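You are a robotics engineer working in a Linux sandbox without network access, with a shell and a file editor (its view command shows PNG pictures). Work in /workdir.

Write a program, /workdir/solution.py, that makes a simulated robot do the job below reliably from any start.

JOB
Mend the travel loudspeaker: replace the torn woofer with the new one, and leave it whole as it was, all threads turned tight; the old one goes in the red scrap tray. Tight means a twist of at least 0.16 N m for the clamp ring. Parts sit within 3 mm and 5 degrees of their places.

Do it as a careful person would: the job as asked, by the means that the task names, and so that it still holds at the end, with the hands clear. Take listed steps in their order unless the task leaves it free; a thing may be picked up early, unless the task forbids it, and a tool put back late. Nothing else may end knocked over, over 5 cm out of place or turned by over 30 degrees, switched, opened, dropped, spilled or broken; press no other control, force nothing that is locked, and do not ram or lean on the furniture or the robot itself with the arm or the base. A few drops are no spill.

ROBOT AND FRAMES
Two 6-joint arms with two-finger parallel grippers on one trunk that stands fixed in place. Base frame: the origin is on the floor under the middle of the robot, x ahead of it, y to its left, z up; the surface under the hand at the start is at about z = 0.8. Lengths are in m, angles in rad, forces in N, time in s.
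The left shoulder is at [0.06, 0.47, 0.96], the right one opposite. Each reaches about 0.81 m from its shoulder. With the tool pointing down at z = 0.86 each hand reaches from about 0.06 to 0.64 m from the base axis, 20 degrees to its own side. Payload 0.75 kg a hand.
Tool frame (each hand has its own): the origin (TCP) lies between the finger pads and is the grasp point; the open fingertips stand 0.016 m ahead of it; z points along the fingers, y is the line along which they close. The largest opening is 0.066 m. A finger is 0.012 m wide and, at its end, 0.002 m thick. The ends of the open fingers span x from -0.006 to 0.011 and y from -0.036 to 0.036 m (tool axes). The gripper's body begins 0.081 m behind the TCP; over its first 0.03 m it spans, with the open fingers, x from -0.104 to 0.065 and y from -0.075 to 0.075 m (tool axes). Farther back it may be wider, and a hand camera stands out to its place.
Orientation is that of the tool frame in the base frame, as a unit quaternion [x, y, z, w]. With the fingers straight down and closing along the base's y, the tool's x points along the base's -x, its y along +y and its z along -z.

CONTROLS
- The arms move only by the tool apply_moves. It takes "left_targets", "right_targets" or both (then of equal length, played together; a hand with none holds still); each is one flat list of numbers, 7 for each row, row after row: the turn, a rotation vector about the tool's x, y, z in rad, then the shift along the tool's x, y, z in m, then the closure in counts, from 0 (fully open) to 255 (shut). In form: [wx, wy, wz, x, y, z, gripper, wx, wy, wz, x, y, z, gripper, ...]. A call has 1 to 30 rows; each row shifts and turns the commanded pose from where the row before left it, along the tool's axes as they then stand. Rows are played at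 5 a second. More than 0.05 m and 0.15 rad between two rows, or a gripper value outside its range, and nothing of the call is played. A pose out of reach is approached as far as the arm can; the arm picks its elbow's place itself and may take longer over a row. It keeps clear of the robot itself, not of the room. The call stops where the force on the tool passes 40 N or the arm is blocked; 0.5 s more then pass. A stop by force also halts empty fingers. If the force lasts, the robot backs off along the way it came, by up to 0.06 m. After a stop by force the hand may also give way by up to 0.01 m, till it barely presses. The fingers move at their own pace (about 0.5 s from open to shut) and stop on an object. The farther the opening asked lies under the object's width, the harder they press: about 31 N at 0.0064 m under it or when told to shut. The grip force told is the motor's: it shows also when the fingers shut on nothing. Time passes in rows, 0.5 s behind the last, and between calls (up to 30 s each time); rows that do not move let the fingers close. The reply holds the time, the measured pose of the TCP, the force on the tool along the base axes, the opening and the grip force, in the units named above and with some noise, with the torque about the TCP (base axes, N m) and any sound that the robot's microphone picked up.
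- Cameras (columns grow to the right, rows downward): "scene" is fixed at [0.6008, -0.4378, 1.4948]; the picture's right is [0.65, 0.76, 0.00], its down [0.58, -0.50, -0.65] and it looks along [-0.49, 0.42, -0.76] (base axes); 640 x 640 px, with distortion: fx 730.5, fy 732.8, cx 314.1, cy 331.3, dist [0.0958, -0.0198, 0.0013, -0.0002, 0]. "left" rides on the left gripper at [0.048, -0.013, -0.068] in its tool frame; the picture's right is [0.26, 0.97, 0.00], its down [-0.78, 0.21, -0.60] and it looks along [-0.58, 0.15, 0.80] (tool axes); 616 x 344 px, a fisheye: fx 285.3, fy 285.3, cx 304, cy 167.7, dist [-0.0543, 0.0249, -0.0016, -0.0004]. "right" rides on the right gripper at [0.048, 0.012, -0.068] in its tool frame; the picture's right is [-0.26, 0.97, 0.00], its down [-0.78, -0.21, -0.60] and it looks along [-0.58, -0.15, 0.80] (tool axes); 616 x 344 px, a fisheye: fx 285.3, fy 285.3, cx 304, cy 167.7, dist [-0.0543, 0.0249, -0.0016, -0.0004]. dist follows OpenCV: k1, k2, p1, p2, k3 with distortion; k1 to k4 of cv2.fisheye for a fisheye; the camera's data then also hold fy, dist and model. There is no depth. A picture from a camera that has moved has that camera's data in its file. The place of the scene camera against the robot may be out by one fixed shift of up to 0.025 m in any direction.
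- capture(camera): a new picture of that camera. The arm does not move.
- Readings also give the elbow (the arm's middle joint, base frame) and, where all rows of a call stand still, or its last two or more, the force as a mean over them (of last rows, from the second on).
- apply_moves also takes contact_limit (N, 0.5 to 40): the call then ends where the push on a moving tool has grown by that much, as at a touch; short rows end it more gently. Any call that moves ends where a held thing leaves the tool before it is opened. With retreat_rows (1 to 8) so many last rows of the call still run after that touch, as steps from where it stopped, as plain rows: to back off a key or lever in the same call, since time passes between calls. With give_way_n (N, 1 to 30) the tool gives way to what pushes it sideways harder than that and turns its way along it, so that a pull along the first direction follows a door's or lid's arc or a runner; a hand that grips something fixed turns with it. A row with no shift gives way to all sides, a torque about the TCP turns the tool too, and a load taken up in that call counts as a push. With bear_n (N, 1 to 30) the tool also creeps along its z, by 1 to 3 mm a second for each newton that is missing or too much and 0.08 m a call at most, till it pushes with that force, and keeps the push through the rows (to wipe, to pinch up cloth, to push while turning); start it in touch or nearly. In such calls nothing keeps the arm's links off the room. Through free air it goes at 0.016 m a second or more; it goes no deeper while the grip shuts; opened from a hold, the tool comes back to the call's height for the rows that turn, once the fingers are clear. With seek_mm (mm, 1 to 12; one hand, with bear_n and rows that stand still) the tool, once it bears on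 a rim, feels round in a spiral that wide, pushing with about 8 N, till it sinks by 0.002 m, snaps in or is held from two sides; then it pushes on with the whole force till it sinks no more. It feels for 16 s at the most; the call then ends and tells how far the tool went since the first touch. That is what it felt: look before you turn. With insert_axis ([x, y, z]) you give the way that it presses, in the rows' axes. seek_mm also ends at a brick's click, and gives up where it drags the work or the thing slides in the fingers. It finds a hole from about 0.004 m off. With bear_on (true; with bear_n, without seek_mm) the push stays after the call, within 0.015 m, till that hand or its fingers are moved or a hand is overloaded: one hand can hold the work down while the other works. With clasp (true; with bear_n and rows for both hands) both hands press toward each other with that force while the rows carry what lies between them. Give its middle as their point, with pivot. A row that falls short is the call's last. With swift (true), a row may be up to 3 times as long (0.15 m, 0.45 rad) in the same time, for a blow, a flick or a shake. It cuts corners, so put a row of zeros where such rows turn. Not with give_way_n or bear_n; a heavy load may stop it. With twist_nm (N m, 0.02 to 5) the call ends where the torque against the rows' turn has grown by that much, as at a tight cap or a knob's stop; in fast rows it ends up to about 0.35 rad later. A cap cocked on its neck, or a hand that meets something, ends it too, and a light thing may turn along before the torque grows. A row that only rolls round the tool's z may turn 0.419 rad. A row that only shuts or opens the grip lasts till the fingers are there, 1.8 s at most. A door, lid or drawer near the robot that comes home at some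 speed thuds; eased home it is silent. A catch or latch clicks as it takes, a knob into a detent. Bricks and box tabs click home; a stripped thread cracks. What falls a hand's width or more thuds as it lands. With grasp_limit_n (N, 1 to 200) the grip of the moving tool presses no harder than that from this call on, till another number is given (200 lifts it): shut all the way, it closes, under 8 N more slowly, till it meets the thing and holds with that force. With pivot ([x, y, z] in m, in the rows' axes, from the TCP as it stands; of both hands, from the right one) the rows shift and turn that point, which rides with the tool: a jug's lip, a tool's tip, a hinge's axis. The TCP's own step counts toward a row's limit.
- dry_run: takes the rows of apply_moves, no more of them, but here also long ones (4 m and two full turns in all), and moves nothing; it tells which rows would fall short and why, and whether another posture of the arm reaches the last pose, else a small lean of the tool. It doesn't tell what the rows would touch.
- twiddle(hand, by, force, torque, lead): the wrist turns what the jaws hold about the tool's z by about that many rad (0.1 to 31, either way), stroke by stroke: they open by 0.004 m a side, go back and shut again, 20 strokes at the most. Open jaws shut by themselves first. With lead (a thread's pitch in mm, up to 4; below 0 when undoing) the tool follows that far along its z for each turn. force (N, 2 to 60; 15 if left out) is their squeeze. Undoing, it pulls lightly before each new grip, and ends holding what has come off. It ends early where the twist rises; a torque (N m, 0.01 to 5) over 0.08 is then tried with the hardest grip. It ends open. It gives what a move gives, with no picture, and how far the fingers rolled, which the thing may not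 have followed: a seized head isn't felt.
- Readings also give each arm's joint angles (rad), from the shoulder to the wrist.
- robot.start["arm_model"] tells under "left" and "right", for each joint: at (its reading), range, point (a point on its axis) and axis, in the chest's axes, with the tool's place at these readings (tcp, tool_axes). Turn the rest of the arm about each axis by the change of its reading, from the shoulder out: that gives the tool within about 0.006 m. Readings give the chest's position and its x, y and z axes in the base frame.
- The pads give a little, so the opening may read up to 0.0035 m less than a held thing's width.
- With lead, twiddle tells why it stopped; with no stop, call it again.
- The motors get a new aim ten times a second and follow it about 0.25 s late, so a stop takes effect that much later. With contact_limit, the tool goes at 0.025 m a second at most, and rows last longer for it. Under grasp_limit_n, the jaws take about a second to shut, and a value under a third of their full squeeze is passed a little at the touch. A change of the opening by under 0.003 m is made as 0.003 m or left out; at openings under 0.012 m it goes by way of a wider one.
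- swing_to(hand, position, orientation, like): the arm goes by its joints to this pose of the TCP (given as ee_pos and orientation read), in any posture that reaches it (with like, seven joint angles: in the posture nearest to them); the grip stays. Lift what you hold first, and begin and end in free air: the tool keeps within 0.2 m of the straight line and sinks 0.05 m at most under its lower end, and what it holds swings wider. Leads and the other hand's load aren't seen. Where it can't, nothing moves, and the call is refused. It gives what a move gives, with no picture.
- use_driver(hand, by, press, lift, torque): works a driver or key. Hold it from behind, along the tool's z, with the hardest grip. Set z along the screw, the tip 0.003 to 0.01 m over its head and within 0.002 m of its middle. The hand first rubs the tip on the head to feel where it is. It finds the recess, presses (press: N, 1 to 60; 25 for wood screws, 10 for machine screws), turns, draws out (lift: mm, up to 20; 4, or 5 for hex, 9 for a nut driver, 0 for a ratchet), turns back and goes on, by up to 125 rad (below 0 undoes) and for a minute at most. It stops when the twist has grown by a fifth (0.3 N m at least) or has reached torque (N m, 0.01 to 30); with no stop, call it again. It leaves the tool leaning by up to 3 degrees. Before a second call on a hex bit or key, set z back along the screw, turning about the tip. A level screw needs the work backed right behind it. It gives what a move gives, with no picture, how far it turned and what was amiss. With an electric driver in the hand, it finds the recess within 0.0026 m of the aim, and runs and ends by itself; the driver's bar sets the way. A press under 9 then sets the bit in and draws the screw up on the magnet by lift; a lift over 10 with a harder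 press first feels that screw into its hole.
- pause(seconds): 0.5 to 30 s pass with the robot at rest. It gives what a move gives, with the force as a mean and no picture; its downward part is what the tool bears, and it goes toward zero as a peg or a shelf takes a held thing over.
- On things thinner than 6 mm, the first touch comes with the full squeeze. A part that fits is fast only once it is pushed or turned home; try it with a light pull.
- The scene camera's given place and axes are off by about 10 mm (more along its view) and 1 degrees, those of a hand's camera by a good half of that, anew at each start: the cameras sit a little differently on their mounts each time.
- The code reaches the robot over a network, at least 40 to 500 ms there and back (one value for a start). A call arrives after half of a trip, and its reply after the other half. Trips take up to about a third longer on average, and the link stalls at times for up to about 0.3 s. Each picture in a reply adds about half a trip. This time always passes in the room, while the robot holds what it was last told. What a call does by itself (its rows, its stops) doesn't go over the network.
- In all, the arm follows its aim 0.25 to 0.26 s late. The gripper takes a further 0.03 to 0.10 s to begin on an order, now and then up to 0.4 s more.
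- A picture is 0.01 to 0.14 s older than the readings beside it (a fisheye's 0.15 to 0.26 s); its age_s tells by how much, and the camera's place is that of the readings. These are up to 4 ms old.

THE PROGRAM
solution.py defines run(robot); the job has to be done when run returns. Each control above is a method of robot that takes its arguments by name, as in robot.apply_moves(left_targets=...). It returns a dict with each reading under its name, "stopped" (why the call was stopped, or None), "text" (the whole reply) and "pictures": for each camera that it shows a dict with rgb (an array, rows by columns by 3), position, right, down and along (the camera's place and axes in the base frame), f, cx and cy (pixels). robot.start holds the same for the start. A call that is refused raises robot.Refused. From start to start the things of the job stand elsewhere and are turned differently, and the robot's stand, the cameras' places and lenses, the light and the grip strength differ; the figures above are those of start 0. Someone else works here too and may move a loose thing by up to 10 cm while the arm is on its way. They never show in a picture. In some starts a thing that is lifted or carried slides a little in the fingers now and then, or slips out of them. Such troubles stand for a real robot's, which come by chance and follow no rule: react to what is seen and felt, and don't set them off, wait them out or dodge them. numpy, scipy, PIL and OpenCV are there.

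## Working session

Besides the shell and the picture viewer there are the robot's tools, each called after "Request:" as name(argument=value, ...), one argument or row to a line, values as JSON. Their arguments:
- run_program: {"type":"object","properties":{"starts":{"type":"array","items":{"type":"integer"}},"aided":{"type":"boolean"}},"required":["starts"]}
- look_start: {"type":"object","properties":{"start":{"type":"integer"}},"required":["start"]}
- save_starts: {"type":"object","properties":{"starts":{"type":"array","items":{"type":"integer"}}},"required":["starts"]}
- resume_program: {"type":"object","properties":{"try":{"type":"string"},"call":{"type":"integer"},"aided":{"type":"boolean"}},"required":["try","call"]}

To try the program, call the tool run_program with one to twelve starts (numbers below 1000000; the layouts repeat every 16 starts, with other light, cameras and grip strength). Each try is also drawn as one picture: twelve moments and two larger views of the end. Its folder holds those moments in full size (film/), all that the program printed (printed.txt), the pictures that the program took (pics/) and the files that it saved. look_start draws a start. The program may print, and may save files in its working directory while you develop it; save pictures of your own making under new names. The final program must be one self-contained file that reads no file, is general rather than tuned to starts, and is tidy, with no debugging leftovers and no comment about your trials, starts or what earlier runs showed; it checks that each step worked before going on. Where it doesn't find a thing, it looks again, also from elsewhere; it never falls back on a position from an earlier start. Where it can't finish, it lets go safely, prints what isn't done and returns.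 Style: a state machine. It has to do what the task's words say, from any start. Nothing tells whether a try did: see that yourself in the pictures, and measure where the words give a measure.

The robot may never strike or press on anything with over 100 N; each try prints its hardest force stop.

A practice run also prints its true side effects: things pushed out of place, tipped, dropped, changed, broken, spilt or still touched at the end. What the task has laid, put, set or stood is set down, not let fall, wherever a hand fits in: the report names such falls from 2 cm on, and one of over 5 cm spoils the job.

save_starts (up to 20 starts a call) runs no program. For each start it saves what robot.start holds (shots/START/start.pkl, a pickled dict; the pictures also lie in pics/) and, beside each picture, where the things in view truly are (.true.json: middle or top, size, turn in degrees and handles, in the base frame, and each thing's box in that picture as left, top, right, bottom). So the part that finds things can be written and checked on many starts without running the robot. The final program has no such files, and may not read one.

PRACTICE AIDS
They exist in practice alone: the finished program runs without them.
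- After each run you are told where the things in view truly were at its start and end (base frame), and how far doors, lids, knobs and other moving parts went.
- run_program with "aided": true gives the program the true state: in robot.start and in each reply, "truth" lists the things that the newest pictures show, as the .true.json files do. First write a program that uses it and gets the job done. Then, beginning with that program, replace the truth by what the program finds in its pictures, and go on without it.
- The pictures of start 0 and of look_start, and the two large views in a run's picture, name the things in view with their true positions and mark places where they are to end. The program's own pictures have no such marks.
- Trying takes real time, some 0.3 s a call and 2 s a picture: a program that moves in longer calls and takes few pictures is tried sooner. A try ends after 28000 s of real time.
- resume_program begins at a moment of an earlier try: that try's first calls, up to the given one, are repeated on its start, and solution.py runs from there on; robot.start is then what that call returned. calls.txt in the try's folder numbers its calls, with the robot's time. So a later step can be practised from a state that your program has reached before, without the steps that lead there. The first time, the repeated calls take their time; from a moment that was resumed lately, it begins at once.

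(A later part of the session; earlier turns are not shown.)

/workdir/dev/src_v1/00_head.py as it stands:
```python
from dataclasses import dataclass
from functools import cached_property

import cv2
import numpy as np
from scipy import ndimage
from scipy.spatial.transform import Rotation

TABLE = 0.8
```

```bash
cd /workdir; ls; ls runs | tail -15; wc -l dev/src/*
```

```text
__pycache__
dev
pics
runs
shots
solution.py
start0
047_start5
048_start3
049_start1
049_start2
049_start3
050_start0
050_start3
050_start4
050_start5
051_start10
051_start11
051_start6
051_start7
051_start8
051_start9
   16 dev/src/00_head.py
  152 dev/src/10_geometry.py
  287 dev/src/20_vision.py
  279 dev/src/30_things.py
  220 dev/src/40_arm.py
   84 dev/src/45_space.py
  190 dev/src/50_cell.py
  308 dev/src/60_hands.py
  531 dev/src/70_repair.py
 2067 total
```

```bash
cd /workdir; cat dev/src/00_head.py dev/src/10_geometry.py dev/src/20_vision.py
```

```text
"""Replaces the woofer of a travel loudspeaker, as a state machine (see Repair, at the end).

The arms' readings are off by millimetres and degrees, so every step is aimed by the hand cameras:
the speaker's case serves as the landmark from which the errors of the readings are learned.
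"""
from collections import Counter
from dataclasses import dataclass
from enum import Enum
from functools import cached_property

import cv2
import numpy as np
from scipy import ndimage
from scipy.spatial.transform import Rotation

TABLE = 0.8
# ---------------------------------------------------------------- poses

X, Y, Z = np.eye(3)


def turn(vector):
    return Rotation.from_rotvec(np.array(vector, float)).as_matrix()


def turn_vector(matrix):
    return Rotation.from_matrix(matrix).as_rotvec()


def unit(vector):
    return vector / (np.linalg.norm(vector, axis=-1, keepdims=True) + 1e-12)


def pose(place=(0, 0, 0), axes=None):
    out = np.eye(4)
    out[:3, 3] = place
    if axes is not None:
        out[:3, :3] = axes
    return out


def flat_pose(x, y, z, yaw=0.0):
    return pose((x, y, z), turn(Z * yaw))


def yaw_of(frame):
    return np.arctan2(frame[1, 0] - frame[0, 1], frame[0, 0] + frame[1, 1])


def tilt_of(frame):
    return np.arccos(np.clip(frame[2, 2], -1, 1))


def levelled(frame):
    return flat_pose(*frame[:3, 3], yaw_of(frame))


def placed(point, axes, local):
    """The frame with these axes whose own point `local` lies at `point`."""
    return pose(point - axes @ local, axes)


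def inverse(frame):
    return pose(-frame[:3, :3].T @ frame[:3, 3], frame[:3, :3].T)


def apply(frame, points):
    return np.asarray(points) @ frame[:3, :3].T + frame[:3, 3]


def nudge(frame, step):
    """The frame shifted by step[:3] and turned about its origin by step[3:], in outer axes."""
    return pose(frame[:3, 3] + step[:3], turn(step[3:]) @ frame[:3, :3])


def shifted(frame, shift):
    return pose(frame[:3, 3] + shift, frame[:3, :3])


def gap(target, frame):
    """The step that nudges frame onto target."""
    return np.r_[target[:3, 3] - frame[:3, 3], turn_vector(target[:3, :3] @ frame[:3, :3].T)]


def apart(first, second):
    """The distance between two places as seen from above."""
    return np.linalg.norm((np.asarray(first)[..., :2] - np.asarray(second)[..., :2]), axis=-1)


def wrap(angle, period=2 * np.pi):
    return (angle + period / 2) % period - period / 2


def circle(count):
    angles = np.arange(count) * 2 * np.pi / count
    return np.c_[np.cos(angles), np.sin(angles), np.zeros(count)]


# ---------------------------------------------------------------- arm kinematics

UPPER_ARM = np.array([0.0595, 0.0, 0.3])
FOREARM = 0.3
WRIST_TO_TCP = 0.2
JOINT_LOW = np.array([-3.054, -1.815, 0.196, -3.054, -1.832, -3.054])
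JOINT_HIGH = np.array([3.054, 1.221, 3.106, 3.054, 2.199, 3.054])


def about_y(angle):
    c, s = np.cos(angle), np.sin(angle)
    return np.array([[c, 0, s], [0, 1, 0], [-s, 0, c]])


def about_z(angle):
    c, s = np.cos(angle), np.sin(angle)
    return np.array([[c, -s, 0], [s, c, 0], [0, 0, 1]])


class Chain:
    """One arm's geometry. All joints count about +z or +y, whichever the side."""

    def __init__(self, shoulder):
        self.shoulder = np.array(shoulder)

    def links(self, q):
        """Tool pose, and a point on and the direction of each joint's axis."""
        base = about_z(q[0])
        upper = base @ about_y(q[1])
        fore = upper @ about_y(q[2])
        rolled = fore @ about_z(q[3])
        hand = rolled @ about_y(q[4]) @ about_z(q[5])
        elbow = self.shoulder + upper @ UPPER_ARM
        wrist = elbow + fore[:, 2] * FOREARM
        points = np.array([self.shoulder, self.shoulder, elbow, wrist, wrist, wrist])
        axes = np.array([Z, base[:, 1], base[:, 1], fore[:, 2], rolled[:, 1], hand[:, 2]])
        return pose(wrist + hand[:, 2] * WRIST_TO_TCP, hand), points, axes

    def forward(self, q):
        return self.links(q)[0]

    def jacobian(self, q, point=None):
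        tool, points, axes = self.links(q)
        point = tool[:3, 3] if point is None else point
        return np.vstack([np.cross(axes, point - points).T, axes.T])

    def solve(self, tool, near=None):
        """Elbow-up joint angles, in the wrist posture nearest to `near`; None beyond reach."""
        reach = tool[:3, 3] - tool[:3, 2] * WRIST_TO_TCP - self.shoulder
        distance, upper = np.linalg.norm(reach), np.linalg.norm(UPPER_ARM)
        bend = (distance ** 2 - upper ** 2 - FOREARM ** 2) / (2 * upper * FOREARM)
        if abs(bend) >= 1:
            return None
        bend, offset = np.arccos(bend), np.arctan2(UPPER_ARM[0], UPPER_ARM[2])
        waist = np.arctan2(reach[1], reach[0])
        lean = (np.arctan2(np.hypot(*reach[:2]), reach[2]) - offset
                - np.arctan2(FOREARM * np.sin(bend), upper + FOREARM * np.cos(bend)))
        elbow = bend + offset
        hand = (about_z(waist) @ about_y(lean + elbow)).T @ tool[:3, :3]
        roll, pitch = np.arctan2(hand[1, 2], hand[0, 2]), np.arccos(np.clip(hand[2, 2], -1, 1))
        spin = np.arctan2(hand[2, 1], -hand[2, 0])
        if abs(wrap(roll - (0.0 if near is None else near[3]))) > np.pi / 2:
            roll, pitch, spin = wrap(roll + np.pi), -pitch, wrap(spin + np.pi)
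        q = np.array([waist, lean, elbow, roll, pitch, spin])
        return q if near is None else near + wrap(q - near)


def joint_room(q):
    """How far the nearest joint is from the end of its range."""
    return -1.0 if q is None else min((q - JOINT_LOW).min(), (JOINT_HIGH - q).min())


# ---------------------------------------------------------------- pictures

class View:
    """One picture, with the pose of its camera."""

    def __init__(self, picture, frame=None):
        self.rgb = np.asarray(picture["rgb"], np.float32)
        self.focal = np.array([picture["f"], picture.get("fy", picture["f"])])
        self.centre = np.array([picture["cx"], picture["cy"]])
        self.dist = np.array(picture.get("dist", np.zeros(5)), float)
        self.fisheye = picture.get("model") == "fisheye"
        if frame is None:
            u, _, v = np.linalg.svd(np.array([picture["right"], picture["down"], picture["along"]]).T)
            frame = pose(picture["position"], u @ v)
        self.frame = frame

    def pixels(self, points):
        local = (points - self.frame[:3, 3]) @ self.frame[:3, :3]
        k, flat = self.dist, local[..., :2]
        if self.fisheye:
            radius = np.hypot(flat[..., 0], flat[..., 1]) + 1e-12
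            angle = np.minimum(np.arctan2(radius, local[..., 2]), 1.6)
            a2 = angle * angle
            plane = flat * (angle * (1 + a2 * (k[0] + a2 * (k[1] + a2 * (k[2] + a2 * k[3])))) / radius)[..., None]
        else:
            a, b = np.moveaxis(np.clip(flat / np.maximum(local[..., 2:], 1e-3), -1, 1), -1, 0)
            r2 = a * a + b * b
            scale = 1 + r2 * (k[0] + r2 * (k[1] + r2 * k[4]))
            plane = np.stack([a * scale + 2 * k[2] * a * b + k[3] * (r2 + 2 * a * a),
                              b * scale + k[2] * (r2 + 2 * b * b) + 2 * k[3] * a * b], -1)
        return plane * self.focal + self.centre

    def rays(self, pixels):
        plane = (np.asarray(pixels, float) - self.centre) / self.focal
        bent = np.linalg.norm(plane, axis=-1, keepdims=True) + 1e-12
        true, k = bent, self.dist
        for _ in range(8):
            t2 = true * true
            tail = k[2] + t2 * k[3] if self.fisheye else k[4]
            true = bent / (1 + t2 * (k[0] + t2 * (k[1] + t2 * tail)))
        angle = true if self.fisheye else np.arctan(true)
        return np.concatenate([plane / bent * np.sin(angle), np.cos(angle)], -1) @ self.frame[:3, :3].T

    def on_level(self, pixels, height):
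        """Where the pixels' rays meet the level plane at that height."""
        rays = self.rays(pixels)
        return self.frame[:3, 3] + rays * (height - self.frame[2, 3]) / np.minimum(rays[..., 2:], -1e-3)

    def shows(self, pixels, margin=3):
        rows, columns = self.rgb.shape[:2]
        u, v = pixels[..., 0], pixels[..., 1]
        inside = (u > margin) & (v > margin) & (u < columns - 1 - margin) & (v < rows - 1 - margin)
        return inside & (np.hypot(u - self.centre[0], v - self.centre[1]) < 295) if self.fisheye else inside

    @cached_property
    def colour(self):
        """The picture with its colour cast taken out, scaled so that the bench top is about 1."""
        pixels = self.rgb[::3, ::3].reshape(-1, 3)
        pale = pixels[np.ptp(pixels, axis=1) < 0.25 * pixels.max(1)]
        level = np.percentile(pale.mean(1), 88)
        unclipped = pale[(pale.mean(1) > 0.7 * level) & (pale.max(1) < 250)]
        cast = np.median(unclipped / unclipped.mean(1, keepdims=True), axis=0) if len(unclipped) > 50 else 1.0
        return (self.rgb / (cast * max(level, 110.0))).astype(np.float32)

    @cached_property
    def grey(self):
        return self.colour.mean(2)

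    @cached_property
    def smooth(self):
        return np.moveaxis(cv2.GaussianBlur(self.colour, (0, 0), 0.9), -1, 0)

    @cached_property
    def teal(self):
        r, g, b = self.smooth
        top = np.maximum(g, b) + 0.05
        return ramp((np.minimum(g, b) - r) / top, 0.12, 0.24) * ramp((b - g) / top, 0.3, 0.2)

    @cached_property
    def pale(self):
        return (1 - self.teal) * ramp(self.smooth[0], 0.2, 0.4)

    def warm(self, low, high):
        """Where the hue lies between low and high, on a scale from red (0) to yellow (1)."""
        r, g, b = self.smooth
        hue = (g - b) / np.maximum(r - b, 0.02)
        return ramp((r - b) / (r + 0.06), 0.2, 0.36) * ramp(hue, low - 0.05, low + 0.05) * ramp(hue, high + 0.05, high - 0.05)

    @cached_property
    def red(self):
        return self.warm(-0.3, 0.2)

    @cached_property
    def orange(self):
        return self.warm(0.25, 0.69)

    @cached_property
    def yellow(self):
        return self.warm(0.66, 1.1)

    @cached_property
    def neutral(self):
        return ramp(np.ptp(self.smooth, axis=0) / (self.smooth.max(0) + 0.08), 0.26, 0.16)

    @cached_property
    def dull(self):
        return ramp(self.smooth.max(0), 0.7, 0.5)

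    @cached_property
    def dark(self):
        return self.neutral * ramp(self.smooth.mean(0), 0.55, 0.35)

    @cached_property
    def warmth(self):
        return self.colour[..., 0] - self.colour[..., 2]

    @cached_property
    def shade(self):
        """Brightness on a scale on which an edge is as steep in shadow as in light."""
        return 0.4 * np.log(self.colour.max(2) + 0.04)


def ramp(value, zero, one):
    return np.clip((value - zero) / (one - zero), 0, 1)


def sample(image, pixels, order=1):
    return ndimage.map_coordinates(image, [pixels[..., 1], pixels[..., 0]], order=order, cval=0.0)


def grid(*axes):
    return np.stack(np.meshgrid(*axes, indexing="ij"), -1).reshape(-1, len(axes))


def span(half, step):
    count = int(np.ceil(half / step - 1e-9))
    return np.arange(-count, count + 1) * step


def spread(xy, z, tilt, yaw):
    """Standard deviations of a pose, from metres and degrees."""
    return np.r_[xy, xy, z, np.radians([tilt, tilt, yaw])]


# ---------------------------------------------------------------- fitting outlines to edges

@dataclass
class Contour:
    """Points on an edge of a thing. Along `outward` the image `rise` steps up;
    the images `inner` and `outer` tell where the two sides look right."""
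    points: np.ndarray
    along: np.ndarray
    outward: np.ndarray
    rise: np.ndarray
    inner: np.ndarray
    outer: np.ndarray
    contrast: float = 0.0       # the step that a search asks for, where the two sides alone don't tell
    blind: np.ndarray = None    # where a finger or a deep shadow beside the edge excuses its absence


@dataclass
class Sighting:
    frame: np.ndarray
    covariance: np.ndarray
    support: int
    share: float


def edge_matches(view, frame, contour, reach):
    """The contour points that find their edge, with the edge's normals and pixels; and how many should have."""
    points = apply(frame, contour.points)
    pixels = view.pixels(points)
    along = unit(view.pixels(points + contour.along @ frame[:3, :3].T * 1e-4) - pixels)
    normal = along[:, ::-1] * [1, -1]
    outward = view.pixels(points + contour.outward @ frame[:3, :3].T * 1e-4) - pixels
    normal *= np.sign((normal * outward).sum(1, keepdims=True))
    offsets = span(reach + 1, 0.25)
    line = pixels[:, None] + normal[:, None] * offsets[:, None]
    profile = sum(sample(contour.rise, line + along[:, None] * side) for side in (-1, 0, 1)) / 3
    step, offsets, line = profile[:, 8:] - profile[:, :-8], offsets[4:-4], line[:, 4:-4]
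    score = step * view.shows(line, 4) * (1 - 0.3 * (offsets / reach) ** 2)
    score *= sample(contour.inner, line - normal[:, None] * 2.5) * sample(contour.outer, line + normal[:, None] * 2.5)
    best, rows = score.argmax(1), np.arange(len(points))
    peak = np.clip(step - 0.6 * step[rows, best, None], 0, None) * (abs(offsets - offsets[best, None]) < 1.8)
    offset = (peak * offsets).sum(1) / (peak.sum(1) + 1e-9)
    found = (score[rows, best] > 0.05) & (abs(offset) < reach - 0.6)
    expected = view.shows(pixels, 5)
    if contour.blind is not None:
        expected &= found | (sample(contour.blind, pixels + normal * 3) < 0.7)
    return points[found], normal[found], (pixels + normal * offset[:, None])[found], expected.sum()


def adjust(view, frame, prior, deviation, points, normals, pixels, cutoff, bleed=0.19):
    """Robust Gauss-Newton steps that bring the points onto their pixels, along the normals.
    Bright bleeds into dark by about `bleed` pixels; how much exactly is fitted too."""
    local, extra = apply(inverse(frame), points), 0.0
    firmness = np.r_[deviation, bleed + 1e-6] ** -2.0
    for _ in range(4):
        points = apply(frame, local)
        seen = view.pixels(points)
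        miss = ((pixels - seen) * normals).sum(1) + bleed - extra
        slope = np.stack([((view.pixels(points + axis * 1e-5) - seen) * normals).sum(1) / 1e-5
                          for axis in (X, Y, Z)], 1)
        rows = np.c_[slope, np.cross(points - frame[:3, 3], slope), np.ones(len(points))]
        weight = np.clip(1 - (miss / cutoff) ** 2, 0, None) ** 2 / max(0.7, cutoff / 3) ** 2
        covariance = np.linalg.inv(rows.T @ (rows * weight[:, None]) + np.diag(firmness))
        step = covariance @ (rows.T @ (weight * miss) + np.r_[gap(prior, frame), -extra] * firmness)
        frame, extra = nudge(frame, step[:6]), extra + step[6]
    return frame, covariance[:6, :6], miss


def fit_outline(view, start, outline, deviation, reaches=(7, 5, 3.5, 2.5, 2.5), prior=None):
    """Fit the pose of a thing whose visible contours are given by outline(view, frame)."""
    frame = start
    for reach in reaches:
        matches = [edge_matches(view, frame, contour, reach) for contour in outline(view, frame)]
        points, normals, pixels = (np.concatenate([match[i] for match in matches]) for i in range(3))
        if len(points) < 12:
            return None
        frame, covariance, miss = adjust(view, frame, start if prior is None else prior, deviation,
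                                         points, normals, pixels, max(1.4, 1.4 * (reach - 1.5)))
    support = int((abs(miss) < 1.1).sum())
    return Sighting(frame, covariance, support, support / max(1, sum(match[3] for match in matches)))


def search_outline(view, frames, outline, shifts, width):
    """The best of the frames, each tried at all shifts, by how right both sides of the contours look."""
    best = (-1.0, None)
    for frame in frames:
        score = 0.0
        for contour in outline(view, frame):
            points, outward = contour.points[::3], contour.outward[::3] * width
            inner, outer = (view.pixels(apply(frame, points + side * outward) + shifts[:, None]) for side in (-1, 1))
            right = sample(contour.inner, inner, 0) * sample(contour.outer, outer, 0)
            if contour.contrast:
                right *= ramp(sample(contour.rise, outer, 0) - sample(contour.rise, inner, 0), 0, contour.contrast)
            score = score + right.sum(1)
        if score.max() > best[0]:
            best = (score.max(), shifted(frame, shifts[score.argmax()]))
    return best[1]


def behind(eye, points, frame, radius, low, high):
    """Which points a cylinder on the frame's z axis hides from the eye."""
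    back = inverse(frame)
    points, eye = apply(back, points), apply(back, eye)
    ray = eye - points
    rise = np.where(abs(ray[:, 2]) < 1e-6, 1e-6, ray[:, 2])
    ends = np.sort(np.clip([(low - points[:, 2]) / rise, (high - points[:, 2]) / rise], 0, 1), axis=0)
    nearest = np.clip(-(points[:, :2] * ray[:, :2]).sum(1) / ((ray[:, :2] ** 2).sum(1) + 1e-12), *ends)
    return (ends[1] > ends[0]) & (np.linalg.norm(points[:, :2] + nearest[:, None] * ray[:, :2], axis=1) < radius)


# ---------------------------------------------------------------- the hand camera against its fingers

# Straight edges of a finger (x, distance outward from the pad's face, z): tip, inner edge, outer ridge.
FINGER_EDGES = np.array([[[8.43, 0.01, 16.04], [-1.17, -0.14, 15.74]],
                         [[-1.15, -0.13, 16.0], [-19.76, 5.13, -35.08]],
                         [[8.48, 1.83, 16.04], [16.75, 19.78, -24.93]]]) * 1e-3
FINGER_SAMPLES = (np.linspace(0.2, 0.8, 9), np.linspace(0.04, 0.85, 30), np.linspace(0.08, 0.8, 24))
FINGER_OUTWARD = (Z, -X - Y, X + Y)


def finger_outline(opening):
    points, along, outward = [], [], []
    for mirror in ([1, 1, 1], [1, -1, 1]):
        for edge, shares, normal in zip(FINGER_EDGES, FINGER_SAMPLES, FINGER_OUTWARD):
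            first, last = (edge + Y * opening / 2) * mirror
            points.append(first + shares[:, None] * (last - first))
            along.append(np.tile(unit(last - first), (len(shares), 1)))
            outward.append(np.tile(unit(normal * mirror), (len(shares), 1)))
    points, along, outward = map(np.concatenate, (points, along, outward))
    return lambda view, frame: [Contour(points, along, outward, view.grey,
                                        ramp(view.grey, 0.42, 0.25), ramp(view.grey, 0.25, 0.5))]


def find_mount(pictures, nominal, opening):
    """The camera's pose in the tool frame, from the black fingers against changing backgrounds."""
    view = View(pictures[0], nominal)
    view.grey = np.max([View(picture, nominal).grey for picture in pictures], axis=0)
    outline = finger_outline(opening)
    tool = search_outline(view, [pose()], outline, grid(*[span(0.022, 0.0015)] * 3), 0.0015)
    tool = search_outline(view, [tool], outline, grid(*[span(0.002, 0.0005)] * 3), 0.0008)
    seen = fit_outline(view, tool, outline, spread(0.01, 0.01, 0.6, 0.6))
    return inverse(seen.frame) @ nominal if seen and seen.share > 0.7 else None
```

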